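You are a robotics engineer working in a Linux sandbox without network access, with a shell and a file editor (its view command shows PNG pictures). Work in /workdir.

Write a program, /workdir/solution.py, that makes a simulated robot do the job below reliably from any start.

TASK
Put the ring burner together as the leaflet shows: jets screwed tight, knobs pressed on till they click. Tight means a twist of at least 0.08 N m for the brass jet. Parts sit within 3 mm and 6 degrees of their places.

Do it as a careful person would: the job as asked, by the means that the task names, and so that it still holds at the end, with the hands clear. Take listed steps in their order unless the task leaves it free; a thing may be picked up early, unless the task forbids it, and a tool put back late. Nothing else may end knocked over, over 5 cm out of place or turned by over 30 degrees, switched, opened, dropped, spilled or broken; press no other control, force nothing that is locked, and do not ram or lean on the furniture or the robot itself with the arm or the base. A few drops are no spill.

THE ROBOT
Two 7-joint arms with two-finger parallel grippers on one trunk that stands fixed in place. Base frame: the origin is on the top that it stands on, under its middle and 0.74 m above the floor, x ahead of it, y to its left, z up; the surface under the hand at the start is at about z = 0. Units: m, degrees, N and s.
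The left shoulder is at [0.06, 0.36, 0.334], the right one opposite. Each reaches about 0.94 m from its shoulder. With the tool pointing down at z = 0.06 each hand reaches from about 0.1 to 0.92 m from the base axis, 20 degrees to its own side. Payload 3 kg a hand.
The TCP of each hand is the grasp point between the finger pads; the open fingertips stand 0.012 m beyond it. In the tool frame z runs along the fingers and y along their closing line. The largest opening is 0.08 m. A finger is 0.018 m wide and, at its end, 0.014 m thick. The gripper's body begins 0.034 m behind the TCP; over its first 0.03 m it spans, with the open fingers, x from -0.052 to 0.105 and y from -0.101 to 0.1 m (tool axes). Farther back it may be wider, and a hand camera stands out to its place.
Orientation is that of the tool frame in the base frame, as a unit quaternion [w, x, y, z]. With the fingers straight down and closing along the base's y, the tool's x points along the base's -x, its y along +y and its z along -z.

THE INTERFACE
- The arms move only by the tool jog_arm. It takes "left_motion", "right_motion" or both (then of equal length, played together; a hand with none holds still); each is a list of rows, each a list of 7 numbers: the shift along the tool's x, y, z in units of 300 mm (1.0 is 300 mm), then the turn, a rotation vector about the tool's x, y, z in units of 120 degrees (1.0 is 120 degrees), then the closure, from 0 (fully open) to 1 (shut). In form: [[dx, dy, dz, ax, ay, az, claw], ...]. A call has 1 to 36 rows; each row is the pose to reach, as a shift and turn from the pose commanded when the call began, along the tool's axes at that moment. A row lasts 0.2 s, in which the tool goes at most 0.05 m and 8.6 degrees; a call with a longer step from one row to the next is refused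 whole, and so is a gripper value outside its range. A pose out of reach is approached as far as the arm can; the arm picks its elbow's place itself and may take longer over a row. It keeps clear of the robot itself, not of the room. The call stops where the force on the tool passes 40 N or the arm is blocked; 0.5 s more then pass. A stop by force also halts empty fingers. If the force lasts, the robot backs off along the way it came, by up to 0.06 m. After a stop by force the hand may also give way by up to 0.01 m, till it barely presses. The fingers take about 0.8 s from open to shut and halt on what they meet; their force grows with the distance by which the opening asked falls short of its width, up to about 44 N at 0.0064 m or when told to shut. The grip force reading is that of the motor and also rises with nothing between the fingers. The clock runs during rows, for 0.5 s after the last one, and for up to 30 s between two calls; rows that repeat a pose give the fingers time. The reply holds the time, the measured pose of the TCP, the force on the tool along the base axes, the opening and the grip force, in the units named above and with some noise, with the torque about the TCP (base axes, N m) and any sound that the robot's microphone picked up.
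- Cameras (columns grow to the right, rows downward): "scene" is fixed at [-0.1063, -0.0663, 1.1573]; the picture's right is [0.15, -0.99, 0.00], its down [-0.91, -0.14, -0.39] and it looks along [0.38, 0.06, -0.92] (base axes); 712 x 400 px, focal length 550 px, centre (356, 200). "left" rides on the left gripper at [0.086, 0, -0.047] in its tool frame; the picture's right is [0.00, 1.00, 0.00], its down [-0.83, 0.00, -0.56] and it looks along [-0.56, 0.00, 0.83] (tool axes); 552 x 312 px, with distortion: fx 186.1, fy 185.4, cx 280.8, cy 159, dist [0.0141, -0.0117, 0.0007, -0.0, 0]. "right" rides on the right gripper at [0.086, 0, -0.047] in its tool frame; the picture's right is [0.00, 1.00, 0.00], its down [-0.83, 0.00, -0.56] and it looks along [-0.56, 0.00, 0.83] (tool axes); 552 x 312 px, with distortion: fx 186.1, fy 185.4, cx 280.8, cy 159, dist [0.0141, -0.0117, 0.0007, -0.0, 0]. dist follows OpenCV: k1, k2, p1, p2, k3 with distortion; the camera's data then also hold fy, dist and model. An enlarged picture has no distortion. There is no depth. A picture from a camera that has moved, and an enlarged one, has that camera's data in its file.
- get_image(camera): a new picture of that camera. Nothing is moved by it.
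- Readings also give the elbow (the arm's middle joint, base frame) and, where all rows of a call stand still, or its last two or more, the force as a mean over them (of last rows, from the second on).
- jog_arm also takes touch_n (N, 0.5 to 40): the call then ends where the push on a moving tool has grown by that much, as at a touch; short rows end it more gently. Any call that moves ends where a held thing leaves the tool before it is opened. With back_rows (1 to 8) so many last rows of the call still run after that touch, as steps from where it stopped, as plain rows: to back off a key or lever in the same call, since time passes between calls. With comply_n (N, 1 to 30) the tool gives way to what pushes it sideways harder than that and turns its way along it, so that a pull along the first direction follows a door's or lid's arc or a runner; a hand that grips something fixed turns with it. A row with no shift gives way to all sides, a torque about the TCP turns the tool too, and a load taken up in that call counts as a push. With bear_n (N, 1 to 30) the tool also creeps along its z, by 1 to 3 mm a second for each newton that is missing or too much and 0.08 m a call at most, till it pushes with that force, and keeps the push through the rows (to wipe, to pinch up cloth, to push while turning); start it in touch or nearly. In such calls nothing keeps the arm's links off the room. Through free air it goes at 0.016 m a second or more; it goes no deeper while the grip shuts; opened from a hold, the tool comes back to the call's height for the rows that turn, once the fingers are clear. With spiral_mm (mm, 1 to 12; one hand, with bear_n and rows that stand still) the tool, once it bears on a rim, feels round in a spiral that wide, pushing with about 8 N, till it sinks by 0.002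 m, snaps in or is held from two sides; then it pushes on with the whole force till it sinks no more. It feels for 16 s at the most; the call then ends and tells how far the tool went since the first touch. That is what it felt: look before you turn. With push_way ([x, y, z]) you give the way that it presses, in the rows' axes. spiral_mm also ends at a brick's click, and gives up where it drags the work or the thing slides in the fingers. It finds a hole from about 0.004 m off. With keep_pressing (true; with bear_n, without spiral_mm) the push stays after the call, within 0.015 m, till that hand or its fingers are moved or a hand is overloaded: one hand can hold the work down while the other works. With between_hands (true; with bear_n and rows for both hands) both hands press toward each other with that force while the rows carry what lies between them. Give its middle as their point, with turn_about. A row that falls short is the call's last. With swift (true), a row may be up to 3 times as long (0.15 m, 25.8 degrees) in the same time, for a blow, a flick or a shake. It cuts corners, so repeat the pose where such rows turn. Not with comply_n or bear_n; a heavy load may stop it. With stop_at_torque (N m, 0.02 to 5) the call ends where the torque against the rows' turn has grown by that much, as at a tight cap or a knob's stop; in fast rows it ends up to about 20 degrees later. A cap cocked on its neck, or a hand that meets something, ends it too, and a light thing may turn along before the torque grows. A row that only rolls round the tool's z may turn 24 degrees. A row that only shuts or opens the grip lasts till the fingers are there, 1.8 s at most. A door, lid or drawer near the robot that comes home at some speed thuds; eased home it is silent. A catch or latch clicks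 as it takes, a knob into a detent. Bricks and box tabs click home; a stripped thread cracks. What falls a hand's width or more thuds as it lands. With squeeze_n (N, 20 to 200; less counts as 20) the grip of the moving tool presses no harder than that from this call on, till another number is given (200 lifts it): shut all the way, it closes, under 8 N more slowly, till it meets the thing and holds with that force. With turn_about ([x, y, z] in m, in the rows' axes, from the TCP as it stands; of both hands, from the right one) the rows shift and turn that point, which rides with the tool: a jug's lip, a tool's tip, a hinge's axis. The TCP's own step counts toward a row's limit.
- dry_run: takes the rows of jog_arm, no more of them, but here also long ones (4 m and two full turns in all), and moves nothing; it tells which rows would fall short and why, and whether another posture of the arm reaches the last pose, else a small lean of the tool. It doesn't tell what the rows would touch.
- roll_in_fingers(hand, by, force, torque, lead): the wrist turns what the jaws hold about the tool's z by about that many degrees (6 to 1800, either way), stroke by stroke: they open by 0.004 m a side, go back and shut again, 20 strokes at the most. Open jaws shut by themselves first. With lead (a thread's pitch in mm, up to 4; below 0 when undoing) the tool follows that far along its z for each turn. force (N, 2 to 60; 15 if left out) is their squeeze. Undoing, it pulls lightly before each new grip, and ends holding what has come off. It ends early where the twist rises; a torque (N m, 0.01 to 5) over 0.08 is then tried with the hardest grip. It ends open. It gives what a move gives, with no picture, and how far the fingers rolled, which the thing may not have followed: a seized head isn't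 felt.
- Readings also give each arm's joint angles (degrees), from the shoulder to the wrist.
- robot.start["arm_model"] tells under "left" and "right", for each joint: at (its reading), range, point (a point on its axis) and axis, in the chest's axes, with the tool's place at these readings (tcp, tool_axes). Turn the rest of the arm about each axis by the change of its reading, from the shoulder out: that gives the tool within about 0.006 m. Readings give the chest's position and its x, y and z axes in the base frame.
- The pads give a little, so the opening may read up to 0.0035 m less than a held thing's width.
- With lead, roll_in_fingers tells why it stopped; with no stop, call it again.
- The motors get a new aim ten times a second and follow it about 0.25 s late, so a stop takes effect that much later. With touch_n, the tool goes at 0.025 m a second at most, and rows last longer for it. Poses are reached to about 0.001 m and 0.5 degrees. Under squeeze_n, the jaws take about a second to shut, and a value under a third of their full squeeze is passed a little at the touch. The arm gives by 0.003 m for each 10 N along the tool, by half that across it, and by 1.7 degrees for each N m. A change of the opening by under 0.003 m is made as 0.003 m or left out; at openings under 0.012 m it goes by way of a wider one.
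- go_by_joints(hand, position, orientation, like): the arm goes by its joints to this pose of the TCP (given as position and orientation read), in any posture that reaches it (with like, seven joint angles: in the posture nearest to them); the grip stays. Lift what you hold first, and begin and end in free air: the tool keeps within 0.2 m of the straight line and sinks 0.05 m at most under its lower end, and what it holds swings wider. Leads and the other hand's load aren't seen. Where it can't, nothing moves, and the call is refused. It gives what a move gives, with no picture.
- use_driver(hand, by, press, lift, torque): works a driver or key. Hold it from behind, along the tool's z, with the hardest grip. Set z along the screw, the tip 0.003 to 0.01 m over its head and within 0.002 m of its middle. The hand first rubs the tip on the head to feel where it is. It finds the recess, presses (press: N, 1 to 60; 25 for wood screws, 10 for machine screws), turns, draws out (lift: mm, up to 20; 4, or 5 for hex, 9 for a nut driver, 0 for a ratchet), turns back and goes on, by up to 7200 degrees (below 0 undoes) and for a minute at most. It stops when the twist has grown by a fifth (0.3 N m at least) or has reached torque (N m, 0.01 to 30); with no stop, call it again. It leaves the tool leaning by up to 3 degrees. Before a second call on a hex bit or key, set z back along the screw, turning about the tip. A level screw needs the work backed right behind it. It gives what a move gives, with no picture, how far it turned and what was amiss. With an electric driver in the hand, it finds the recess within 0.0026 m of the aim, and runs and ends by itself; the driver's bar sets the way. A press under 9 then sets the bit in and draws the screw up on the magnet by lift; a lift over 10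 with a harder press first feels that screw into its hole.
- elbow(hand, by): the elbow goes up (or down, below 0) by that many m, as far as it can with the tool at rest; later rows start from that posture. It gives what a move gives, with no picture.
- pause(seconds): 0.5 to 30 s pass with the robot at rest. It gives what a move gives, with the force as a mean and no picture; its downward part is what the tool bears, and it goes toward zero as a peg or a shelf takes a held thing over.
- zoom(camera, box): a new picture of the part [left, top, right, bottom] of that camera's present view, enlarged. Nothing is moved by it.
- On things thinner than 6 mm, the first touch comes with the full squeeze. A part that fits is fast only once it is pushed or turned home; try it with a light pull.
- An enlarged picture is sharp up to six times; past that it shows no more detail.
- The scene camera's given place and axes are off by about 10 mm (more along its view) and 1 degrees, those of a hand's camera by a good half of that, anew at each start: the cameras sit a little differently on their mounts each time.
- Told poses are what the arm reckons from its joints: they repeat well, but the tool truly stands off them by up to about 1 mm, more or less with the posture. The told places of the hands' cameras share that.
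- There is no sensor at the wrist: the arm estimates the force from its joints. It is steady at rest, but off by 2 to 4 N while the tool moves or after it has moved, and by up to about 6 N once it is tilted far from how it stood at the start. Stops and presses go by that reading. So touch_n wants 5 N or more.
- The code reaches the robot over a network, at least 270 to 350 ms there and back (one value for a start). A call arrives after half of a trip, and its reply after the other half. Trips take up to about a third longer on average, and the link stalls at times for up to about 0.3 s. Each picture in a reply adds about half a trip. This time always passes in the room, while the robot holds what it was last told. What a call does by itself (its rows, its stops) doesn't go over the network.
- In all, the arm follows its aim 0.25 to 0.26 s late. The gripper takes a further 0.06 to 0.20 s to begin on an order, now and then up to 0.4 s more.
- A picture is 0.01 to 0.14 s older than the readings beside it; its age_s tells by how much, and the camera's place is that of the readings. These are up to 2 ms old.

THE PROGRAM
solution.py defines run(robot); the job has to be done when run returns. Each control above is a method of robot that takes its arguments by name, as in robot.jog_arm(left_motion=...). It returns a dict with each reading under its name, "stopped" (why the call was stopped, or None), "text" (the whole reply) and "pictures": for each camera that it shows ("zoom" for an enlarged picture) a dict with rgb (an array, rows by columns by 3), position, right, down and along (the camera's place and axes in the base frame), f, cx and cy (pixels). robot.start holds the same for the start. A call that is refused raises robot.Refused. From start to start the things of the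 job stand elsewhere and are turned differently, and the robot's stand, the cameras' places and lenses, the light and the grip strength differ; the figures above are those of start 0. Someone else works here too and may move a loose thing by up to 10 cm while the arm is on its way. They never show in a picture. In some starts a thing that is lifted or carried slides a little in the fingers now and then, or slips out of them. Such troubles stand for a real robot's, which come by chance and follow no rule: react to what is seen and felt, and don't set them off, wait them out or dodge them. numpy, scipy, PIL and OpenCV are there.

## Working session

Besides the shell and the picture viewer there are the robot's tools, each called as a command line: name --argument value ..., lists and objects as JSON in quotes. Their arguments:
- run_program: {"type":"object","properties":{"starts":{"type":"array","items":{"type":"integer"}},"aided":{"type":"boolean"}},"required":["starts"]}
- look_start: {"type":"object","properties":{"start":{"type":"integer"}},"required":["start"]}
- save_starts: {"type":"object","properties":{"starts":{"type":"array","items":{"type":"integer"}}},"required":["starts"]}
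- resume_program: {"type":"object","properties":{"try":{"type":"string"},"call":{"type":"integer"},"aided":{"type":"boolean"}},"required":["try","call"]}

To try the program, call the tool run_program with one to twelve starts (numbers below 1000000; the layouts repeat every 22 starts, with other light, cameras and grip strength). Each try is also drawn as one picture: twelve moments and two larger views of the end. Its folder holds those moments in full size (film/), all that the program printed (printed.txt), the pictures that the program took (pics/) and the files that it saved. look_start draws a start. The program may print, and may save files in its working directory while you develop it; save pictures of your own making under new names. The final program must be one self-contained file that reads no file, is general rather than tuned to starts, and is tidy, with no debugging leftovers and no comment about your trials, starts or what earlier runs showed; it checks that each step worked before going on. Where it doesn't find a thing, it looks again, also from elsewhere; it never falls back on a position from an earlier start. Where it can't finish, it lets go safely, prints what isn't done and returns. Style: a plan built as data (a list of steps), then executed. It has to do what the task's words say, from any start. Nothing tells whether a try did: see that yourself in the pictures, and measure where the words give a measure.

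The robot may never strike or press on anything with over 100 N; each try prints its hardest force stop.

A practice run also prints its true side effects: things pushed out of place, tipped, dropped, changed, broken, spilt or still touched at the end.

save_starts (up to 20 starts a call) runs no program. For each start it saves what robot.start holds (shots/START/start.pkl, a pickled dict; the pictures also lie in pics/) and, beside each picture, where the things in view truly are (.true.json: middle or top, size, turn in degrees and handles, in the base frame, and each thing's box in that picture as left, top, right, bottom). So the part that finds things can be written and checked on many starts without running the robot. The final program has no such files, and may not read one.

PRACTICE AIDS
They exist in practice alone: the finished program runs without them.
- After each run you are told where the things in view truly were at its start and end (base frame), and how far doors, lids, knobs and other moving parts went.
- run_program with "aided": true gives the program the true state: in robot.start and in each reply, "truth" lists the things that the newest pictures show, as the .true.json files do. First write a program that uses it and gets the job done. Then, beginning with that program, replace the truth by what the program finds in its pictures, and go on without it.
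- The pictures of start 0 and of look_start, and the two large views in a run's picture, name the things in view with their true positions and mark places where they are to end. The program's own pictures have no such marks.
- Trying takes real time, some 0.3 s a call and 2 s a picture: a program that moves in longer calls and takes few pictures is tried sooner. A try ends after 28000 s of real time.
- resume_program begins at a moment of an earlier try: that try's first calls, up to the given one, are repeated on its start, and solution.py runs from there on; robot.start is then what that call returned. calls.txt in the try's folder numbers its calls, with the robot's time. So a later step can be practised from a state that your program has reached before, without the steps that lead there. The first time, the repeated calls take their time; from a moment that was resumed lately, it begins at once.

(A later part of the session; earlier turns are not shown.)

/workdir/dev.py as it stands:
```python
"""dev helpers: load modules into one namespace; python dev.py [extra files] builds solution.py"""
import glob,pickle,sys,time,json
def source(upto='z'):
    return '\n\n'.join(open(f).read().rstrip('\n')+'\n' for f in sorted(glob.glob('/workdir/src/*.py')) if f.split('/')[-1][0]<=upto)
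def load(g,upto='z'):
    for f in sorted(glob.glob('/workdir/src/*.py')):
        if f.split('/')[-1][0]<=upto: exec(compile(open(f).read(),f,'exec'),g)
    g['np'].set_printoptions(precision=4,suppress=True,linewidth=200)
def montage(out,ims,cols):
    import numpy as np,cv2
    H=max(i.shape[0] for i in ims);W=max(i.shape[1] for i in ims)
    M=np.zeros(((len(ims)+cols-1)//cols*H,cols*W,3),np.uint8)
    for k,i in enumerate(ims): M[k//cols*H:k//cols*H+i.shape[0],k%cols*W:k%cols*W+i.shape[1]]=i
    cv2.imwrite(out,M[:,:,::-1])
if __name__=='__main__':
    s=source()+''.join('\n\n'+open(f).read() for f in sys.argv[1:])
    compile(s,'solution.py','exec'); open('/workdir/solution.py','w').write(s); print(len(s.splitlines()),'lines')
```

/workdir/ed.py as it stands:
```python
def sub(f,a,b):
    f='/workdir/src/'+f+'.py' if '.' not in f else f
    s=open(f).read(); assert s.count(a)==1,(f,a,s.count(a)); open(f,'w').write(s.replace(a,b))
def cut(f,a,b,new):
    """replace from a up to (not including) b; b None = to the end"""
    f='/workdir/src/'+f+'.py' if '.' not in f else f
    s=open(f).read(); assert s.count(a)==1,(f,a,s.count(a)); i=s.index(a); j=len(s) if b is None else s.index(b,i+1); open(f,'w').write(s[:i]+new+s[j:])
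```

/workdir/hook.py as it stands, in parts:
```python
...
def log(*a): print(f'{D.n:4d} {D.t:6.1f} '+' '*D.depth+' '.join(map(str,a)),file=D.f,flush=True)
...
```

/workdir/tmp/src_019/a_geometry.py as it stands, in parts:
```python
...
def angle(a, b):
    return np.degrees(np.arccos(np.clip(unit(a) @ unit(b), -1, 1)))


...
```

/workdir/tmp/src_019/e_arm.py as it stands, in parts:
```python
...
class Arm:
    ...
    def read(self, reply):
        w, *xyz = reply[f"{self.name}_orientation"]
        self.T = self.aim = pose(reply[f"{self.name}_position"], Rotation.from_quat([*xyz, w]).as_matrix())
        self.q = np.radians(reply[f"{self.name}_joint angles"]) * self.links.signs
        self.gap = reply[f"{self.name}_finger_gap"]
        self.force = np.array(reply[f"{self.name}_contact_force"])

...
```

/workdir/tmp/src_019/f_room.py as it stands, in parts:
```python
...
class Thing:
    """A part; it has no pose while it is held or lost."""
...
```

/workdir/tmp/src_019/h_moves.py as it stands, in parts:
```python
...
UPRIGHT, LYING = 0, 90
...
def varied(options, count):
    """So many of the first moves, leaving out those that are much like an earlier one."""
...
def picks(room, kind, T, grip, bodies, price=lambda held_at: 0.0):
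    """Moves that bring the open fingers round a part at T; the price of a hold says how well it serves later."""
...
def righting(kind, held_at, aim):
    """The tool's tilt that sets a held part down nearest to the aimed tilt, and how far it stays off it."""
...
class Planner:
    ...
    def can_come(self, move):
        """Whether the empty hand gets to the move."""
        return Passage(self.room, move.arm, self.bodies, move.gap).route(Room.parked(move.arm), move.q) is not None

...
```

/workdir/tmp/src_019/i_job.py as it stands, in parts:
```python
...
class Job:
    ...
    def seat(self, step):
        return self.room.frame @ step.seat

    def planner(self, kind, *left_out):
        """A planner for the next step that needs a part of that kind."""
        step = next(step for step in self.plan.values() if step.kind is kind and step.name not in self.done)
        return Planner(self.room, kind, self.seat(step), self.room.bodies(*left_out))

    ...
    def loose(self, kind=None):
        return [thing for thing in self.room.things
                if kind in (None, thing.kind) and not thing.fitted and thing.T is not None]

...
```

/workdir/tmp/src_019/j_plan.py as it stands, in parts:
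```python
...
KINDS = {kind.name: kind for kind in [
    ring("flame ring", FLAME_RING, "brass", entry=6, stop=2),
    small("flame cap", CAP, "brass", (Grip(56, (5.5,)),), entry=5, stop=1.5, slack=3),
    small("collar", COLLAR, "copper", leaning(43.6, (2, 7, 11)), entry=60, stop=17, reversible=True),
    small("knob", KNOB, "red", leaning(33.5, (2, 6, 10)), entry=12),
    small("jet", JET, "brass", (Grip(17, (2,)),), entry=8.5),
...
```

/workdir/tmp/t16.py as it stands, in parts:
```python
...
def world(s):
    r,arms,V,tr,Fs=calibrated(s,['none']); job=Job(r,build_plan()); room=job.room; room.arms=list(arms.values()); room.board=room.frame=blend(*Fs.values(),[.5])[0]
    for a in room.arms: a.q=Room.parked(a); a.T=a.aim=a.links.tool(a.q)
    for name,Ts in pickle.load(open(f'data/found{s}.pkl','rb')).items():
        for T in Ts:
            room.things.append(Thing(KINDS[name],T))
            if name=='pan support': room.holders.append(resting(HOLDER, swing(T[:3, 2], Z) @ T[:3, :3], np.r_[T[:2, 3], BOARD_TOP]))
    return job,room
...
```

```bash
cd /workdir && sed -i "s/| grep -v '> taking/| sed 's\/ stops so far: [0-9]*, the hardest at [0-9]* N\/\/' | grep -v '> taking/" lg && W=170 ./sec 019 36 "right knob" 70; grep -n "stopped" runs/019_start36/log.txt | cut -c1-250; ./vw 019 36:717,723,731
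```

```text
659 1486.5 > fit_part right knob
659 1486.5 = plan right cost 16.6 final (200.3 -537.0 26.7) tilt 25 gap 44 q [-36, -1, -14, 166, -4, 40, -2]
659 1486.5 < cpu taking 13
660 1503.9 . jog_ r 1 (465.3 -149.9 186.6) t14 F [0, 1, -2] g43.9 
661 1509.5 . go_b r (216.8 -553.9 184.8) t25 F [-1, -1, -2] g43.9 q-38,-24,-12,164,-7,64,1 off1 
662 1512.2 . jog_ r 9 (216.9 -552.9 76.6) t25 F [0, 1, -2] g43.9 
663 1512.2 = spot (198.3 -536.4 10.7) t0.3 
663 1512.2 > grasp
664 1515.2 . jog_ r 1 (217.0 -554.4 76.7) t25 F [0, 1, -3] g43.9 
666 1518.8 . jog_ r 11 {'touch_n': 10} (199.9 -538.1 27.1) t25 F [0, 2, -3] g43.9 
667 1520.8 . jog_ r 1 (200.4 -538.1 27.3) t25 F [0, 2, -3] g31.0 
668 1522.9 . jog_ r 6 (199.9 -537.6 62.5) t25 F [0, 2, -3] g31.0 
668 1522.9 > bring right knob
668 1522.9 > set_down
669 1522.9 = held (-4.2 -0.1 16.9) [ 24.1 0.2 -52. ] 
670 1531.5 . jog_ r 7 (200.1 -537.8 187.0) t25 F [-1, 2, -3] g30.9 
671 1535.3 . go_b r (241.1 -36.7 186.6) t25 F [-2, 1, -1] g30.9 q54,-3,7,143,1,65,0 off6 
672 1538.2 . jog_ r 10 (241.7 -37.3 56.9) t25 F [-2, 1, -1] g30.9 
673 1538.2 = held (-3.4 -1.0 16.9) [ 24. 0.6 -52. ] 
674 1541.4 . jog_ r 6 {'touch_n': 10} (241.9 -37.0 29.8) t25 F [-3, 1, -1] g30.9 
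675 1543.0 . jog_ r 4 {'touch_n': 10} (241.7 -36.6 27.6) t25 F [-3, 1, 2] g30.9 
675 1543.0 > let_go
676 1544.5 . jog_ r 1 (241.8 -36.7 26.4) t25 F [-2, 2, -1] g45.9 
677 1546.2 . jog_ r 4 (246.4 -28.6 46.1) t25 F [-1, 1, 0] g45.9 
678 1547.9 . jog_ r 4 (246.5 -28.3 85.9) t25 F [-2, 2, 0] g45.9 
679 1547.9 = spot (240.7 -40.4 10.7) t0.2 
679 1547.9 = plan left cost 8.2 final (241.1 -41.8 26.6) tilt 15 gap 44 q [-72, 18, 5, 135, 1, 41, 8]
680 1553.0 . jog_ r 5 (246.1 -28.4 184.4) t25 F [0, 0, -1] g45.9 
681 1555.3 . go_b r (516.5 -393.3 270.2) t8 F [1, 2, -1] g45.9 q29,-8,-32,134,-7,60,-1 off5 
682 1558.4 . go_b r (253.0 -838.4 292.0) t2 F [0, 1, 0] g45.9 q12,-16,-78,128,-16,56,0 off0 
683 1560.6 . jog_ l 1 (252.3 838.2 292.1) t3 F [-2, 1, 3] g43.5 
684 1562.9 . go_b l (553.2 370.8 273.4) t5 F [-1, 0, 3] g43.5 q38,-5,-38,131,-8,56,-4 off3 
685 1565.7 . go_b l (245.6 -55.5 184.5) t15 F [-1, 0, 2] g43.5 q66,5,1,134,-2,56,-7 off6 
686 1569.0 . jog_ l 8 (244.3 -56.0 80.1) t15 F [-1, 2, 3] g43.5 
687 1569.0 = spot (238.8 -40.2 11.0) t0.5 
687 1569.0 > grasp
688 1571.5 . jog_ l 1 (243.0 -55.6 79.8) t15 F [2, 0, 2] g43.5 
690 1574.9 . jog_ l 11 {'touch_n': 10} (239.3 -41.5 27.1) t15 F [-1, -1, 2] g43.5 
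691 1577.0 . jog_ l 1 (239.2 -41.6 27.0) t15 F [-2, -1, 1] g31.0 
692 1579.1 . jog_ l 6 (239.1 -41.3 61.7) t15 F [-2, 2, 1] g31.0 
692 1579.1 > bring right knob
693 1581.5 . jog_ l 7 (238.7 -41.6 186.7) t15 F [-2, 1, -1] g31.0 
694 1583.9 . go_b l (235.9 -269.3 186.5) t15 F [-1, 2, 1] g31.0 q51,32,30,101,-37,58,-65 off0 
695 1586.2 . jog_ l 7 (235.8 -269.3 96.1) t15 F [-2, 0, 2] g30.9 
696 1586.2 = held (-3.2 0.3 15.8) [ 14.5 -0.1 -55.4] 
698 1586.2 = frame share 0.59/311
698 1586.2 = seat off (-0.5 -0.5 -0.2)
699 1589.6 . jog_ l 1 (235.9 -269.4 96.4) t15 F [-2, 0, 2] g30.9 
701 1591.7 . jog_ l 4 (236.0 -269.6 77.2) t15 F [-1, -1, 4] g30.9 
701 1591.7 > lower right knob
702 1595.2 . jog_ l 13 {'bear_n': 10, 'push_way': [-0.25, 0.0, 0.97]} (236.4 -269.7 63.9) t15 F [0, 4, 8] g30.9 
703 1598.3 . jog_ l 11 {'bear_n': 20, 'push_way': [-0.26, 0.0, 0.97]} (236.5 -270.0 63.8) t15 F [-1, 10, 20] g30.9 
704 1601.4 . jog_ l 11 {'bear_n': 30, 'push_way': [-0.26, 0.0, 0.97]} (236.5 -270.1 63.6) t15 F [-2, 14, 28] g30.9 
705 1604.5 . jog_ l 10 (236.6 -269.4 63.1) t15 F [-3, 3, 3] g30.9 stopped in row 10 (left hand): the force on the tool passed its limit at 43 N heard: snap stopped in row
706 1607.6 . jog_ l 11 {'bear_n': 6, 'push_way': [-0.26, -0.0, 0.97]} (236.6 -269.5 63.1) t15 F [-2, 4, 6] g30.9
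706 1607.6 > let_go
707 1609.3 . jog_ l 1 (236.5 -269.5 63.0) t15 F [-2, 1, 3] g40.9
708 1610.9 . jog_ l 4 (231.3 -271.1 82.8) t15 F [0, 0, 0] g40.9
709 1612.6 . jog_ l 4 (231.2 -271.1 123.0) t15 F [-1, 1, 1] g40.9
709 1612.6 > check right knob
711 1612.6 = frame share 0.54/292
711 1612.6 = seat off (-0.6 -0.4 -0.0)
712 1612.6 = check (-0.5 -0.3 0.4) (236.9 -269.1 46.4) t0.7 
712 1612.6 < cpu fit_part 26
101: 117  311.8  . roll r  {'by': 1800, 'force': 15, 'torque': 0.12, 'lead': 1.0} (380.2 -234.2 51.0) t1 F [-1, 0, 1] g27.0  the twist at the wrist rose to the torque asked for fingers rolled: 1054.0 strokes: 8 stopped: the twist at the wrist rose to
165: 161  465.6  . roll r  {'by': 1800, 'force': 15, 'torque': 0.12, 'lead': 1.0} (380.9 -302.8 51.1) t1 F [-1, 0, 0] g26.8  the twist at the wrist rose to the torque asked for fingers rolled: 1047.0 strokes: 8 stopped: the twist at the wrist rose to
273: 237  700.4  . roll l  {'by': 1800, 'force': 15, 'torque': 0.12, 'lead': 1.0} (380.2 -167.0 53.4) t0 F [0, -1, 1] g26.4  the twist at the wrist rose to the torque asked for fingers rolled: 64.0 strokes: 3 stopped: the twist at the wrist rose to t
924: 705 1604.5  . jog_ l 10  (236.6 -269.4 63.1) t15 F [-3, 3, 3] g30.9  stopped in row 10 (left hand): the force on the tool passed its limit at 43 N (the readings are from after the stop); the commanded pose is now the measured one heard: snap sto
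```

View /workdir/tmp/v.png

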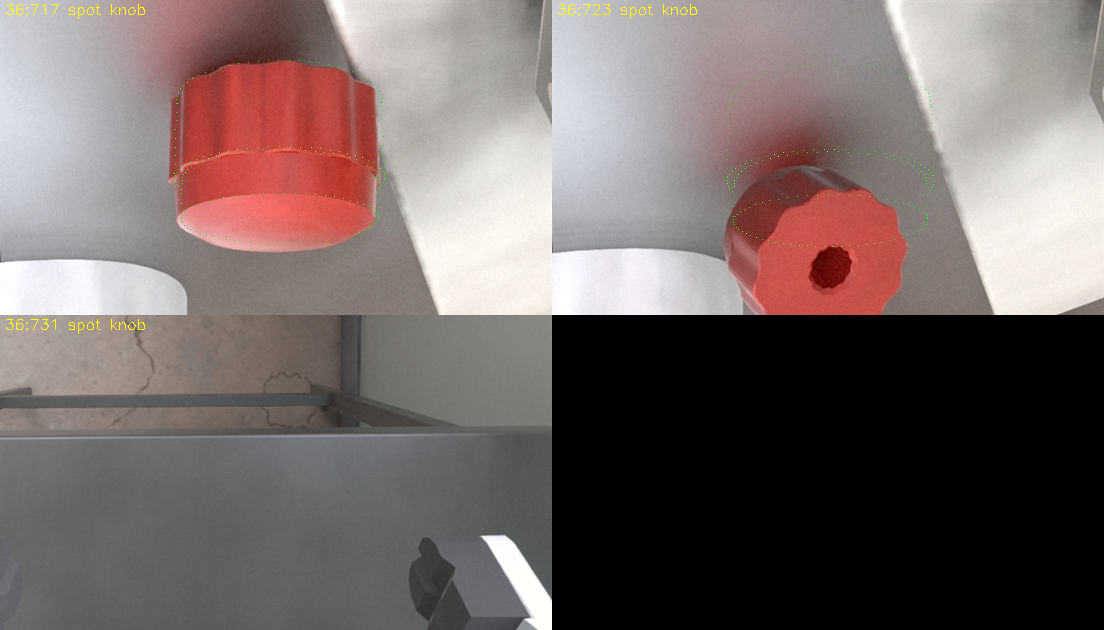

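```bash
cd /workdir && cat vdev.py; ls runs/019_start36/pics | wc -l; ls runs/019_start36/pics | tail -5; sed -n 712,735p runs/019_start36/calls.txt | cut -c1-200
```

```text
import sys; sys.path.insert(0,'/workdir')
import dev,pickle,time,types; dev.load(globals())
class Rb:
    class Refused(Exception): pass
def mkview(p,arms):
    p=dict(p); p['rgb']=cv2.imdecode(p['rgb'],1) if p['rgb'].ndim<3 else p['rgb']; a=arms[p['hand']]; a.T,a.q,a.gap=p['T'],p['q'],p['gap']
    v=View(p,a); v.rgb=p['rgb']; v.tag=p['tag']; v.p=p; return v
def survey(s,tags=None):
    d=pickle.load(open(f'/workdir/data/survey{s}.pkl','rb')); r=Rb(); r.start=d['start']; arms={h:Arm(r,h) for h in('left','right')}
    return r,arms,[mkview(p,arms) for p in d['log'] if tags is None or p['tag'] in tags],d['truth']
def bright(im,sc=1):
    im=(255*np.clip(im/np.percentile(im,99.5),0,1)**0.75).astype(np.uint8)
    return cv2.resize(im,None,fx=sc,fy=sc,interpolation=cv2.INTER_CUBIC) if sc!=1 else im
def overlay(v,items,sc=2,bodies=()):
    im=bright(v.rgb,sc).copy()
    for sh,T,*c in items:
        p,t=sh.edges(apply(inverse(T),v.eye)); P=apply(T,p); P=P[v.sees(P,bodies)]; u=(v.project(P)+0.5)*sc-0.5
        for a in np.round(u).astype(int): im[a[1]:a[1]+1+(sc>2),a[0]:a[0]+1+(sc>2)]=c[0] if c else (0,255,0)
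    return im
def crop(v,sh,T,size=300,extra=(),bodies=()):
    m=apply(T,sh.middle); c=v.project(m); r=sh.radius*v.scale(m)*1.25
    sc=int(max(1,min(6,round(size/2/r)))); im=overlay(v,[(sh,T),*extra],sc,bodies); c=(np.clip(c,0,v.size)*sc).astype(int)+size; im=cv2.copyMakeBorder(im,size,size,size,size,cv2.BORDER_CONSTANT)
    return im[c[1]-size//2:c[1]+size//2,c[0]-size//2:c[0]+size//2].copy()
def fy(tr): return [t for t in tr if t['name']=='burner frame'][0]['centre'][1]
def vec(T): return np.r_[T[:3,3]*1000,np.degrees(spin_vector(T[:3,:3]))].round(2)
def tune(make,par,free,obs,reaches=(1.5,1.0,0.7,0.5,0.4),sig=1.0):
    """obs: list of dict(views,T,prior,expected,bodies). refines named dims (mm) of make(**par)"""
    par=dict(par)
    def alledges(sh,eye):
        f=[(apply(s.at,p),t@s.at[:3,:3].T) for s in sh.solids+sh.bores for p,t in [s.creases(0.2*MM)]]
        return joined(f)
    for reach in reaches:
        sh=make(**par); alts=[]
        for k in free:
            q=dict(par); q[k]+=0.05; alts.append(make(**q))
        base=alledges(sh,None); tb=cKDTree(np.c_[base[0],base[1]*2e-3])
        fine=[alledges(a,None) for a in alts]; trees=[cKDTree(np.c_[p,t*2e-3]) for p,t in fine]
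        n=len(free); A=np.eye(n)/sig**2; B=np.zeros(n); rs=[]
        for o in obs:
            T,_=fit(sh,o['T'],o['views'],o['prior'],o.get('bodies',()),o.get('expected'),reaches=(reach,)); o['T']=T
            H=np.zeros((6+n,6+n)); g=np.zeros(6+n); H[:6,:6]=o['prior']
            if o.get('expected') is not None: g[:6]=-o['prior']@offset(sh,T,o['expected'])
            for v in o['views']:
                P,Tn=v.outline(sh,T,o.get('bodies',()))
                if len(P)<13: continue
                i,e,w,sl=v.matches(sh,T,(P,Tn),reach*MM); J=np.zeros((len(i),6+n)); J[:,:3]=sl; J[:,3:6]=np.cross((P[i]-sh.middle)@T[:3,:3].T,sl)
                eye=apply(inverse(T),v.eye); F=np.c_[P,Tn*2e-3]; oncrease=tb.query(F)[0]<0.25*MM
                for k,a in enumerate(alts):
                    j=trees[k].query(F)[1]; D=fine[k][0][j]-P; tt=fine[k][1][j]
                    if not oncrease.all():
                        c=[(apply(s.at,p),t@s.at[:3,:3].T) for s in a.solids for p,t in s.contours(apply(s.back,eye),sh.step)]
                        if c:
                            cp,ct=joined(c); j=cKDTree(cp).query(P[~oncrease])[1]; D[~oncrease]=cp[j]-P[~oncrease]; tt[~oncrease]=ct[j]
                    D-=tt*np.sum(D*tt,1)[:,None]; D[np.linalg.norm(D,axis=1)>0.12*MM]=0
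                    J[:,6+k]=np.sum((D[i]@T[:3,:3].T)*sl,1)/0.05
                H+=J.T@(J*w[:,None]); g+=J.T@(w*e); rs.append((np.sum(w*e**2),w.sum()))
            K=H[6:,:6]@np.linalg.inv(H[:6,:6]); A+=H[6:,6:]-K@H[:6,6:]; B+=g[6:]-K@g[:6]
        x=np.linalg.solve(A,B)*1.3
        for k,d in zip(free,x): par[k]=round(float(par[k]+d),2)
        rs=np.sum(rs,0); print(reach,'rms',round(np.sqrt(rs[0]/rs[1]),3),'w',round(rs[1]),' '.join(f'{k}={par[k]}' for k in free),flush=True)
    return par

def calibrated(s,tags=None):
    r,arms,V,tr=survey(s,tags); Fs={}
    for h,a in arms.items(): a.mount,Fs[h]=pickle.load(open(f'/workdir/data/mount{s}{h}.pkl','rb'))
    return r,arms,V,tr,Fs
def closeups():
    r,arms,V,tr,Fs=calibrated(0,['none']); out={}
    for run in ('006','009'):
        for p in pickle.load(open(f'/workdir/runs/{run}_start0/log.pkl','rb')):
            if p['f']<200: continue
            p=dict(p,T=np.eye(4),q=Room.parked(arms[p['hand']])); out.setdefault(p['tag'],[]).append(mkview(p,arms))
    return out,Fs

import json,glob
def records(run,s):
    R=pickle.load(open(f'/workdir/runs/{run}_start{s}/views.pkl','rb'))
    for r in R: r['dir']=f'/workdir/runs/{run}_start{s}'; r['s']=s
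    return R
def replay(r,back=0):
    """(job,arm,view) of a logged record; back: an earlier picture at the same pose"""
    rb=Rb(); rb.start=pickle.load(open(f'/workdir/data/survey{r["s"]%22}.pkl','rb'))['start']; job=Job(rb,build_plan()); room=job.room; arm=room.arms[r['hand']=='right']
    arm.T,arm.q,arm.gap,arm.mount=r['T'],r['q'],r['gap'],r['mount']; room.other(arm).q=r['oq']; room.frame=r['frame']; room.board=r.get('board',r['frame']); room.holders=r['holders']
    room.things=[Thing(KINDS[k],T,f) for k,T,f in r['things']]
    if r['held']: arm.held=Thing(KINDS[r['held'][0]],None); arm.held_at=r['held'][1]
    zs=[int(l.split()[0]) for l in open(r['dir']+'/calls.txt') if 'zoom' in l]; fs=sorted(glob.glob(r['dir']+'/pics/*_zoom.json'),key=lambda f:int(f.split('/')[-1].split('_')[0]))
    f=fs[sum(z<=r['n'] for z in zs)-1-back]; p=json.load(open(f)); p['rgb']=cv2.imread(f[:-4]+'png')[:,:,::-1].copy()
    v=View(p,arm); v.rgb=p['rgb']; return job,arm,v
def sheet(recs,out,cols=3,sc=1,plain=False):
    ims=[]
    for r in recs:
        job,arm,v=replay(r,1 if r['tag']=='seat' else 0)
        im=overlay(v,[(KINDS[r['kind']].shape,r['pose'])] if r['pose'] is not None and not plain else [],sc).copy()
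        cv2.putText(im,f"{r['s']}:{r['n']} {r['tag']} {r['kind']}",(4,14),0,0.5,(255,255,0)); ims.append(im)
    dev.montage(out,ims,cols)
def topdown(room,out,centre=(0.36,-0.1),half=0.7,extra=(),size=900):
    im=np.full((size,size,3),255,np.uint8); P=[]
    for sh,T in list(room.bodies())+list(extra):
        if sh is WALL: continue
        p=apply(T,sh.skin(4*MM if sh not in(BOARD,LEAFLET) else 12*MM)); P.append(p[(p[:,2]<0.25)&(p[:,2]>-0.001)])
    P=np.vstack(P); P=P[np.argsort(P[:,2])]; col=cv2.applyColorMap((np.clip(P[:,2]/0.14,0,1)*255).astype(np.uint8)[:,None],cv2.COLORMAP_JET)[:,0]
    uv=np.c_[(centre[1]-P[:,1])/half,(centre[0]-P[:,0])/half]*size/2+size/2
    for (u,v),c in zip(uv.astype(int),col): cv2.circle(im,(int(u),int(v)),max(1,int(0.002/half*size/2)),tuple(map(int,c)),-1)
    if out: cv2.imwrite(out,im)
    return im

import re
def run_views(run,s,first,last):
    """(job, views) of the zooms between two calls of a run; the room is that of the last record before"""
    R=records(run,s); r=[x for x in R if x['n']<first][-1]; job,_,_=replay(r); room=job.room
    for a in room.arms:
        a.mount=[x for x in R if x['hand']==a.name][0]['mount']; a.held=None
    d=r['dir']; zs=[int(l.split()[0]) for l in open(d+'/calls.txt') if 'zoom' in l]
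    fs=sorted(glob.glob(d+'/pics/*_zoom.json'),key=lambda f:int(f.split('/')[-1].split('_')[0]))
    qs={}
    for l in open(d+'/log.txt'):
        m=re.match(r'\s*(\d+)\s+\S+\s+\. go_b (\w).* q(\S+) off',l)
        if m: qs[int(m[1])]=(m[2],np.radians([float(x) for x in m[3].split(',')]))
    V=[]
    for n,f in zip(zs,fs):
        if first<=n<=last:
            h,q=qs[max(k for k in qs if k<n)]; a=room.arms[h=='r']; a.q=q*a.links.signs; a.gap=0.08
            p=json.load(open(f)); p['rgb']=cv2.imread(f[:-4]+'png')[:,:,::-1].copy(); v=View(p,a); v.rgb=p['rgb']; v.n=n; V.append(v)
    return job,V
728
995_zoom.png
996_zoom.json
996_zoom.png
997_zoom.json
997_zoom.png
712 1651.0 s jog_arm
713 1652.1 s jog_arm
714 1656.5 s go_by_joints
715 1659.1 s jog_arm
716 1659.5 s zoom
717 1661.7 s jog_arm
718 1662.1 s dry_run
719 1665.1 s jog_arm
720 1666.6 s jog_arm
721 1668.1 s jog_arm
722 1670.8 s jog_arm
723 1681.5 s zoom
724 1684.7 s zoom
725 1691.5 s jog_arm
726 1693.0 s jog_arm
727 1696.6 s go_by_joints
728 1699.4 s go_by_joints
729 1699.8 s zoom
730 1700.4 s zoom
731 1701.0 s zoom
732 1701.5 s zoom
733 1705.0 s go_by_joints
734 1705.3 s zoom
735 1705.9 s zoom
```

```bash
cd /workdir && grep -c REFUSED runs/019_start*/log.txt; grep REFUSED runs/019_start36/log.txt | cut -c1-220; python - <<'EOF'
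from ed import *
sub('vdev.py',"""    for r in R: r['dir']=f'/workdir/runs/{run}_start{s}'; r['s']=s""","""    ref=[int(l.split()[0]) for l in open(f'/workdir/runs/{run}_start{s}/log.txt') if 'REFUSED' in l]
    for r in R: r['dir']=f'/workdir/runs/{run}_start{s}'; r['s']=s; r['m']=r['n']-sum(k<=r['n'] for k in ref)""")
sub('vdev.py',"f=fs[sum(z<=r['n'] for z in zs)-1-back]","f=fs[sum(z<=r['m'] for z in zs)-1-back]")
EOF
./vw 019 36:717,723,731
```

```text
runs/019_start33/log.txt:3
runs/019_start34/log.txt:4
runs/019_start35/log.txt:4
runs/019_start36/log.txt:7
runs/019_start37/log.txt:6
runs/019_start38/log.txt:0
runs/019_start39/log.txt:0
runs/019_start40/log.txt:3
runs/019_start41/log.txt:2
runs/019_start42/log.txt:4
runs/019_start43/log.txt:0
 354  921.1  REFUSED go_by_joints it found no way there; nothing moved [52, 35, 30, 93, -21, 82, -17]
 356  923.8  REFUSED go_by_joints it found no way there; nothing moved [52, 35, 30, 93, -21, 82, -17]
 358  926.5  REFUSED go_by_joints it found no way there; nothing moved [52, 35, 30, 93, -21, 82, -17]
 360  928.2  REFUSED go_by_joints it found no way there; nothing moved [52, 35, 30, 93, -21, 82, -17]
 585 1360.6   REFUSED go_by_joints it found no way there; nothing moved [-58, -3, 91, 128, -40, 84, -56]
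 587 1364.2   REFUSED go_by_joints it found no way there; nothing moved [-58, -3, 91, 128, -40, 84, -56]
 589 1366.6   REFUSED go_by_joints it found no way there; nothing moved [-58, -3, 91, 128, -40, 84, -56]
```

View /workdir/tmp/v.png

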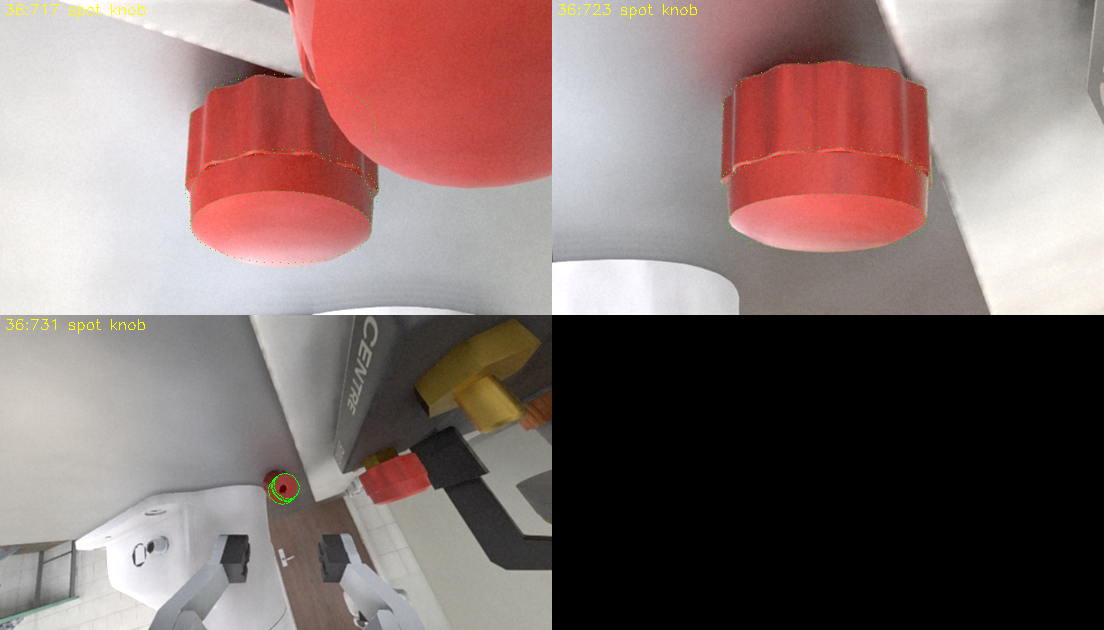

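```bash
cd /workdir && cat tmp/t34.py; python - <<'EOF'
import pickle,numpy as np
np.set_printoptions(precision=3,suppress=True)
for s in range(22):
    f=pickle.load(open(f'data/found{s}.pkl','rb')); m=pickle.load(open(f'data/mount{s}left.pkl','rb'))[1]
    print(s,round(m[1,3],3),[(T[:3,3].round(3).tolist(),round(np.degrees(np.arccos(T[2,2]))),round(np.hypot(T[0,3]-.06,T[1,3]+.36),3)) for T in f['knob']])
EOF
W=170 ./sec 019 33 "right knob" 24
```

```text
__name__='x'; exec(open('/workdir/tmp/t16.py').read())
s=int(sys.argv[1]); kind=KINDS['knob']; job,room=world(s)
for step in job.plan.values():
    if step.kind is kind: break
    th=(job.loose(step.kind) or [Thing(step.kind,None)])[0]; th.T=job.seat(step); th.fitted=True; job.done[step.name]=th
room.things=[t for t in room.things if t.fitted]; P=job.planner(kind)
for x,y in eval(sys.argv[2]):
    T=mm(x,y,0); out=[]
    for name,g in dict(high=Grip(33.5,(14,),range(-60,61,5),openings=((2.5,0),(2.5,-9),(2.5,9),(2.5,-18),(2.5,18))),
                       off=Grip(33.5,(13,7),range(-60,61,5),asides=((-7,0),(7,0)),openings=((2.5,0),(2.5,-9),(2.5,9),(2.5,-18),(2.5,18)))).items():
        poses,_,c=grip_poses(g); n=0
        for margin,sweep in g.openings:
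            n+=np.isfinite(hand_costs(T@poses@mm(y=sweep),(g.width+2*(margin+abs(sweep)))*MM,P.bodies,[(kind.shape,T)])).sum()
        t=time.time(); m=next((m for m in varied(picks(room,kind,T,g,P.bodies),6) if P.can_come(m)),None)
        out.append(f'{name}: hand {n} '+(f'{m.arm.name[0]}{m.cost:.0f} t{angle(m.final[:3,2],-Z):.0f} gap{m.gap*1000:.0f}' if m else 'XXX')+f' {time.time()-t:.0f}s')
    print(s,(x,y),round(np.hypot(x-60,abs(y)-360)),out,flush=True)
0 -0.035 [([0.134, 0.02, -0.0], 0, np.float64(0.387)), ([0.146, -0.159, -0.0], 0, np.float64(0.219))]
1 -0.135 [([0.152, -0.124, -0.001], 0, np.float64(0.254)), ([0.183, -0.32, 0.008], 26, np.float64(0.13))]
2 -0.234 [([0.177, -0.489, 0.006], 21, np.float64(0.174)), ([0.182, -0.584, 0.007], 25, np.float64(0.255))]
3 -0.135 [([0.209, -0.419, 0.01], 0, np.float64(0.16)), ([0.158, -0.088, 0.001], 0, np.float64(0.289))]
4 -0.235 [([0.158, -0.492, -0.0], 0, np.float64(0.165)), ([0.242, -0.439, 0.01], 0, np.float64(0.199))]
5 -0.134 [([0.266, -0.311, 0.009], 0, np.float64(0.211)), ([0.138, -0.199, -0.0], 0, np.float64(0.179))]
6 -0.035 [([0.172, -0.1, 0.0], 0, np.float64(0.283)), ([0.176, -0.206, 0.006], 20, np.float64(0.193))]
7 -0.134 [([0.149, -0.226, -0.0], 0, np.float64(0.161)), ([0.185, -0.475, 0.008], 27, np.float64(0.169))]
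8 -0.134 [([0.129, -0.241, -0.0], 0, np.float64(0.138)), ([0.181, -0.41, 0.007], 24, np.float64(0.131))]
9 -0.035 [([0.146, -0.232, 0.0], 0, np.float64(0.154)), ([0.201, -0.27, 0.01], 0, np.float64(0.167))]
10 -0.234 [([0.153, -0.455, 0.0], 0, np.float64(0.133)), ([0.213, -0.449, 0.01], 0, np.float64(0.177))]
11 -0.235 [([0.173, -0.457, -0.0], 0, np.float64(0.149)), ([0.168, -0.272, 0.0], 0, np.float64(0.139))]
12 -0.134 [([0.27, -0.327, 0.01], 0, np.float64(0.213)), ([0.166, -0.24, 0.001], 0, np.float64(0.16))]
13 -0.134 [([0.135, -0.196, -0.0], 0, np.float64(0.18)), ([0.187, -0.52, 0.008], 33, np.float64(0.204))]
14 -0.234 [([0.196, -0.535, 0.01], 0, np.float64(0.222)), ([0.175, -0.286, 0.005], 19, np.float64(0.137))]
15 -0.235 [([0.163, -0.46, -0.0], 0, np.float64(0.144)), ([0.14, -0.217, -0.0], 0, np.float64(0.164))]
16 -0.135 [([0.162, -0.272, 0.0], 0, np.float64(0.135)), ([0.214, -0.332, 0.01], 0, np.float64(0.157))]
17 -0.036 [([0.299, -0.202, 0.01], 0, np.float64(0.287)), ([0.148, 0.068, 0.0], 0, np.float64(0.436))]
18 -0.235 [([0.157, -0.444, 0.0], 0, np.float64(0.129)), ([0.178, -0.577, 0.006], 20, np.float64(0.247))]
19 0.066 [([0.197, -0.309, 0.01], 0, np.float64(0.146)), ([0.17, -0.118, -0.0], 0, np.float64(0.265))]
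20 -0.036 [([0.142, -0.036, 0.0], 0, np.float64(0.334)), ([0.183, -0.183, 0.006], 22, np.float64(0.215))]
21 -0.084 [([0.157, -0.185, -0.0], 0, np.float64(0.201)), ([0.178, -0.39, 0.009], 25, np.float64(0.122))]
604 1321.4 > fit_part right knob
604 1321.4 = plan left cost 19.3 final (170.8 -272.3 20.7) tilt -20 gap 44 q [-52, 43, -27, 102, -1, 45, 108]
604 1321.4 < cpu taking 8
605 1335.2 . go_b r (522.4 -538.3 285.8) t7 F [-2, 2, -1] g17.0 q4,-5,-23,131,-11,56,-96 off6 
606 1338.5 . go_b r (252.0 -838.8 292.4) t3 F [0, 1, 0] g17.0 q13,-17,-79,128,-18,56,1 off2 
607 1340.7 . jog_ l 1 (252.1 838.4 291.9) t2 F [-2, 0, 0] g43.7 
608 1342.8 . go_b l (557.0 537.8 348.9) t5 F [-4, 0, 1] g43.7 q29,-10,-47,125,-9,57,-27 off2 
609 1345.4 . go_b l (530.5 93.3 341.5) t3 F [-2, 0, -1] g43.7 q50,-4,-20,122,-2,58,-54 off2 
610 1348.0 . go_b l (171.0 -270.5 184.4) t20 F [-2, 0, 0] g43.7 q48,32,32,102,4,55,-106 off1 
611 1350.6 . jog_ l 9 (170.3 -273.4 77.4) t19 F [0, 1, 3] g43.7 
612 1350.6 = spot (168.1 -271.4 0.2) t0.2 
612 1350.6 > grasp
613 1353.5 . jog_ l 1 (169.3 -271.9 75.1) t20 F [-6, -2, 3] g43.7 
615 1355.4 . jog_ l 11 {'touch_n': 10} (169.3 -271.7 67.6) t20 F [-1, 0, -2] g43.7 stopped in row 4 (left hand): the force on the tool changed by as much as was asked; th
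616 1356.6 . jog_ l 1 (170.1 -271.6 68.5) t21 F [-6, -3, 1] g43.7 
617 1357.8 . jog_ l 2 (171.0 -270.0 74.4) t21 F [-5, 0, -2] g43.7 
617 1357.8 ! the fingers did not get round the knob
617 1357.8 ! the fingers did not get round the knob
617 1357.8 < cpu fit_part 10
617 1357.8 > fit_part right knob
617 1357.8 = plan left cost 14.9 final (175.4 -267.1 27.1) tilt -15 gap 38 q [-55, 37, -23, 111, -1, 31, 78]
617 1357.8 < cpu taking 9
618 1370.1 . jog_ l 6 (172.2 -271.5 186.1) t21 F [-2, 1, -1] g43.7 
619 1371.3 . jog_ l 1 (172.1 -271.4 185.9) t21 F [-2, 0, -1] g38.7 
```

```bash
cd /workdir && cat > tmp/t35.py <<'EOF'
__name__='x'; exec(open('/workdir/tmp/t16.py').read())
kind=KINDS['knob']
def best(job,th):
    P=job.planner(kind,th); out=[]
    for name,g in zip(('lean','shal','swep'),kind.regrips[UPRIGHT].grips):
        def price(h):
            miss=righting(kind,h,UPRIGHT)[1]; return miss/5 if miss<0.85*26 else np.inf
        m=next((m for m in varied(picks(job.room,kind,th.T,g,P.bodies,price),4) if P.can_come(m)),None)
        out.append(f'{name} '+(f'{m.arm.name[0]}{m.cost:.0f}/t{angle(m.final[:3,2],-Z):.0f}/g{m.gap*1000:.0f}' if m else '---'))
        if m and name=='lean': break
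    return ' '.join(out)
for s in map(int,sys.argv[1:]):
    job,room=world(s); ks=[t for t in job.loose(kind) if np.hypot(t.T[0,3]-.06,t.T[1,3]+.36)<0.162]
    res={id(t):[] for t in ks}
    for step in job.plan.values():
        if step.name in('middle jet','pan support 1','right knob'):
            for t in ks: res[id(t)].append(best(job,t))
        if step.kind is kind: break
        th=(job.loose(step.kind) or [Thing(step.kind,None)])[0]; th.T=job.seat(step); th.fitted=True; job.done[step.name]=th
    for t in ks: print(s,t.T[:3,3].round(3),' | '.join(res[id(t)]),flush=True)
EOF
export OMP_NUM_THREADS=1 OPENBLAS_NUM_THREADS=1; python tmp/t35.py 1 3 7 8 9 10 11 > tmp/o1 2>&1 & python tmp/t35.py 12 14 15 16 18 19 21 > tmp/o2 2>&1; wait; cat tmp/o1 tmp/o2; W=170 ./sec 019 43 "left knob" 200 | grep -v "go_b\|follow_fr\|frame moved"
```

```text
1 [ 0.183 -0.32   0.008] lean l14/t34/g44 | lean l14/t34/g44 | lean l14/t30/g44
3 [ 0.209 -0.419  0.01 ] lean --- shal --- swep --- | lean --- shal --- swep --- | lean r10/t40/g44
7 [ 0.149 -0.226 -0.   ] lean l5/t5/g44 | lean l5/t5/g44 | lean l5/t5/g44
8 [ 0.129 -0.241 -0.   ] lean l7/t20/g44 | lean l7/t20/g44 | lean l7/t20/g44
8 [ 0.181 -0.41   0.007] lean --- shal --- swep --- | lean --- shal --- swep --- | lean r18/t52/g44
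9 [ 0.146 -0.232  0.   ] lean l5/t15/g44 | lean l5/t15/g44 | lean l4/t15/g44
10 [ 0.153 -0.455  0.   ] lean --- shal --- swep --- | lean --- shal --- swep --- | lean r13/t55/g44
11 [ 0.173 -0.457 -0.   ] lean --- shal --- swep --- | lean --- shal --- swep --- | lean r10/t40/g44
11 [ 0.168 -0.272  0.   ] lean --- shal l6/t15/g38 swep l14/t15/g80 | lean --- shal l6/t15/g38 swep l14/t15/g80 | lean --- shal l6/t15/g38 swep l14/t15/g80
12 [ 0.166 -0.24   0.001] lean l5/t5/g44 | lean l5/t5/g44 | lean l5/t5/g44
14 [ 0.175 -0.286  0.005] lean --- shal l8/t22/g38 swep l13/t21/g59 | lean --- shal l8/t21/g38 swep l18/t22/g59 | lean --- shal l8/t21/g38 swep l18/t22/g59
15 [ 0.163 -0.46  -0.   ] lean --- shal --- swep --- | lean --- shal --- swep --- | lean r11/t45/g44
16 [ 0.162 -0.272  0.   ] lean l7/t25/g44 | lean l7/t25/g44 | lean l8/t25/g44
16 [ 0.214 -0.332  0.01 ] lean l7/t30/g44 | lean l7/t30/g44 | lean l4/t15/g44
18 [ 0.157 -0.444  0.   ] lean --- shal --- swep --- | lean --- shal --- swep --- | lean r13/t50/g44
19 [ 0.197 -0.309  0.01 ] lean --- shal --- swep --- | lean --- shal --- swep --- | lean l6/t15/g44
21 [ 0.178 -0.39   0.009] lean --- shal --- swep --- | lean --- shal --- swep --- | lean --- shal l10/t54/g38 swep r23/t53/g80
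697 1522.3 > fit_part left knob
697 1522.3 = plan none
697 1522.3 ! the fingers can't get at a knob
697 1522.3 > fit_part left knob
697 1522.3 > take_stock
698 1528.4 . jog_ l 3 (237.2 -119.0 181.6) t0 F [1, 0, -2] g40.9 
699 1529.8 . jog_ l 1 (237.3 -119.2 181.5) t0 F [1, 0, -2] g79.9 
718 1555.2 . jog_ r 1 (251.8 -838.7 292.5) t3 F [1, 1, -2] g80.1 
733 1569.1 < cpu take_stock 13
733 1569.1 = plan none
733 1569.1 ! the fingers can't get at a knob
733 1569.1 < cpu fit_part 15
733 1569.1 > fit_part left knob
733 1569.1 > take_stock
767 1625.6 < cpu take_stock 12
767 1625.6 = plan right cost 18.5 final (191.4 -384.7 34.3) tilt 52 gap 44 q [7, 11, -4, 160, -8, 62, -10]
768 1641.3 . jog_ r 1 (311.0 -149.0 296.4) t30 F [-1, 0, 1] g44.0 
770 1646.2 . jog_ r 10 (235.1 -375.0 67.5) t53 F [2, 2, 0] g44.0 
771 1646.2 = spot (183.0 -384.3 12.5) t13.3 
771 1646.2 = plan left cost 17.4 final (189.8 -383.9 35.4) tilt -26 gap 44 q [-53, 62, -30, 68, -1, 58, 84]
772 1652.6 . jog_ r 7 (235.7 -375.1 188.4) t53 F [3, 1, -2] g44.0 
774 1657.3 . jog_ l 1 (251.8 838.4 292.7) t3 F [-1, 2, -1] g44.0 
778 1668.2 . jog_ l 8 (214.4 -377.9 83.8) t27 F [-1, 0, -2] g44.0 
779 1668.2 = spot (171.2 -388.9 2.2) t7.6 
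779 1668.2 = plan none
779 1668.2 ! the fingers can't get at that knob
779 1668.2 < cpu fit_part 27
779 1668.2 > fit_part left knob
779 1668.2 = plan none
779 1668.2 ! the fingers can't get at a knob
779 1668.2 > fit_part left knob
779 1668.2 > take_stock
780 1688.2 . jog_ l 6 (215.5 -378.2 189.0) t27 F [0, 0, -3] g44.0 
781 1689.6 . jog_ l 1 (215.4 -378.3 188.8) t27 F [0, 0, -3] g79.9 
800 1711.2 . jog_ r 1 (252.9 -838.5 292.3) t3 F [0, 2, -2] g80.1 
815 1724.4 < cpu take_stock 11
815 1724.4 = plan none
815 1724.4 ! the fingers can't get at a knob
815 1724.4 < cpu fit_part 14
815 1724.4 > fit_part left knob
815 1724.4 > take_stock
849 1779.0 < cpu take_stock 12
849 1779.0 = plan left cost 22.5 final (188.9 -379.0 37.6) tilt -27 gap 38 q [-38, 61, -43, 87, -1, 36, 127]
852 1801.1 . jog_ l 1 (252.2 837.8 292.3) t3 F [1, 0, -3] g38.7 
856 1813.0 . jog_ l 9 (217.0 -360.6 81.4) t37 F [-1, 0, -1] g38.7 
857 1813.0 = spot (188.0 -385.1 10.6) t0.4 
857 1813.0 = plan right cost 20.5 final (192.1 -387.3 27.2) tilt 50 gap 44 q [-19, 10, -2, 161, 8, 59, 2]
858 1820.3 . jog_ l 6 (217.7 -360.5 196.7) t37 F [0, -1, -3] g38.7 
861 1828.6 . jog_ r 1 (252.0 -838.8 292.7) t3 F [-1, 1, -1] g44.0 
863 1834.6 . jog_ r 10 (228.7 -408.0 62.2) t50 F [4, 0, -2] g44.0 
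864 1834.6 = spot (185.0 -385.8 10.6) t0.4 
864 1834.6 > grasp
865 1837.8 . jog_ r 1 (225.5 -408.7 62.2) t50 F [4, 0, -2] g44.0 
867 1841.3 . jog_ r 11 {'touch_n': 10} (189.2 -388.6 27.1) t50 F [4, 1, -3] g44.0 
868 1843.1 . jog_ r 1 (188.8 -388.4 26.9) t50 F [4, 1, -4] g34.8 
869 1845.1 . jog_ r 6 (189.1 -387.7 62.1) t50 F [3, 1, -4] g34.8 
869 1845.1 > bring left knob
869 1845.1 > set_down
870 1845.1 = held (-6.8 0.2 15.0) [ 43.9 0.5 -36.8] 
871 1850.3 . jog_ r 7 (188.5 -387.8 185.3) t50 F [4, 2, -3] g34.8 
873 1856.5 . jog_ r 10 (243.3 65.4 55.5) t48 F [0, 2, 0] g34.8 
874 1856.5 = held (-5.6 0.6 14.9) [ 43.8 -0.3 -36.9] 
875 1859.9 . jog_ r 6 {'touch_n': 10} (244.1 66.7 37.0) t48 F [0, 0, 0] g34.8 stopped in row 6 (right hand): the force on the tool changed by as much as was asked; the co
875 1859.9 > let_go
876 1861.1 . jog_ r 1 (243.8 66.1 37.1) t48 F [0, 0, -1] g45.8 
877 1862.8 . jog_ r 4 (252.0 79.9 52.6) t48 F [0, 1, 0] g45.8 
878 1864.5 . jog_ r 4 (251.8 79.5 92.3) t48 F [-1, 0, -1] g45.8 
879 1864.5 = spot (238.6 70.1 11.2) t0.0 
879 1864.5 = plan right cost 5.2 final (238.6 70.1 25.2) tilt -0 gap 44 q [67, 15, 0, 144, 0, 21, -23]
880 1868.0 . jog_ r 5 (251.6 77.3 185.7) t48 F [0, 1, -1] g45.8 
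881 1869.5 . jog_ r 1 (251.6 77.4 185.5) t48 F [0, 1, -1] g42.7 
883 1874.4 . jog_ r 8 (238.4 69.9 80.5) t0 F [0, 1, -1] g42.7 
884 1874.4 = spot (238.4 69.1 10.7) t0.2 
884 1874.4 > grasp
885 1876.7 . jog_ r 1 (238.5 68.8 79.6) t0 F [1, 1, -1] g42.7 
887 1880.2 . jog_ r 11 {'touch_n': 10} (238.4 68.8 24.1) t0 F [1, 1, -1] g42.7 
888 1881.6 . jog_ r 1 (238.4 69.0 24.5) t0 F [1, 2, -1] g32.6 
889 1883.7 . jog_ r 6 (238.3 69.2 59.9) t0 F [0, 1, -2] g32.6 
889 1883.7 > bring left knob
890 1886.0 . jog_ r 7 (237.8 68.7 183.8) t0 F [0, 0, 0] g32.6 
892 1891.6 . jog_ r 7 (236.6 -51.0 94.0) t0 F [0, 1, -2] g32.6 
893 1891.6 = held (-0.9 0.3 14.1) [ 0.8 0.4 -57.3] 
895 1891.6 = frame share 0.37/366
895 1891.6 = seat off (0.9 0.9 -0.5)
896 1895.1 . jog_ r 1 (236.6 -51.2 94.0) t1 F [0, 1, -2] g32.6 
898 1897.1 . jog_ r 4 (236.9 -51.2 75.0) t1 F [0, 1, -3] g32.6 
898 1897.1 > lower left knob
899 1900.5 . jog_ r 13 {'bear_n': 10, 'push_way': [-0.01, -0.01, 1.0]} (236.7 -51.0 60.7) t1 F [-4, -4, 12] g32.6 heard: snap
900 1903.6 . jog_ r 11 {'bear_n': 6, 'push_way': [-0.01, -0.0, 1.0]} (236.7 -50.9 60.7) t1 F [-2, -2, 6] g32.3 
900 1903.6 > let_go
901 1905.2 . jog_ r 1 (236.7 -51.0 60.6) t1 F [-1, 0, -1] g40.5 
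902 1906.8 . jog_ r 4 (237.5 -51.6 79.8) t1 F [0, 1, -2] g40.5 
903 1908.7 . jog_ r 5 (237.3 -51.1 122.6) t1 F [0, 1, -2] g40.5 
903 1908.7 > check left knob
905 1908.7 = frame share 0.42/311
905 1908.7 = seat off (1.4 1.0 -0.8)
906 1908.7 = check (1.4 0.6 -0.3) (238.6 -50.8 45.7) t1.3 
906 1908.7 < cpu fit_part 27
907 1912.3 . jog_ r 3 (237.1 -51.7 182.0) t1 F [1, 1, -2] g40.5 
```

```bash
cd /workdir && ./vw 019 43:771,779,857,864
```

```text
(no output)
```

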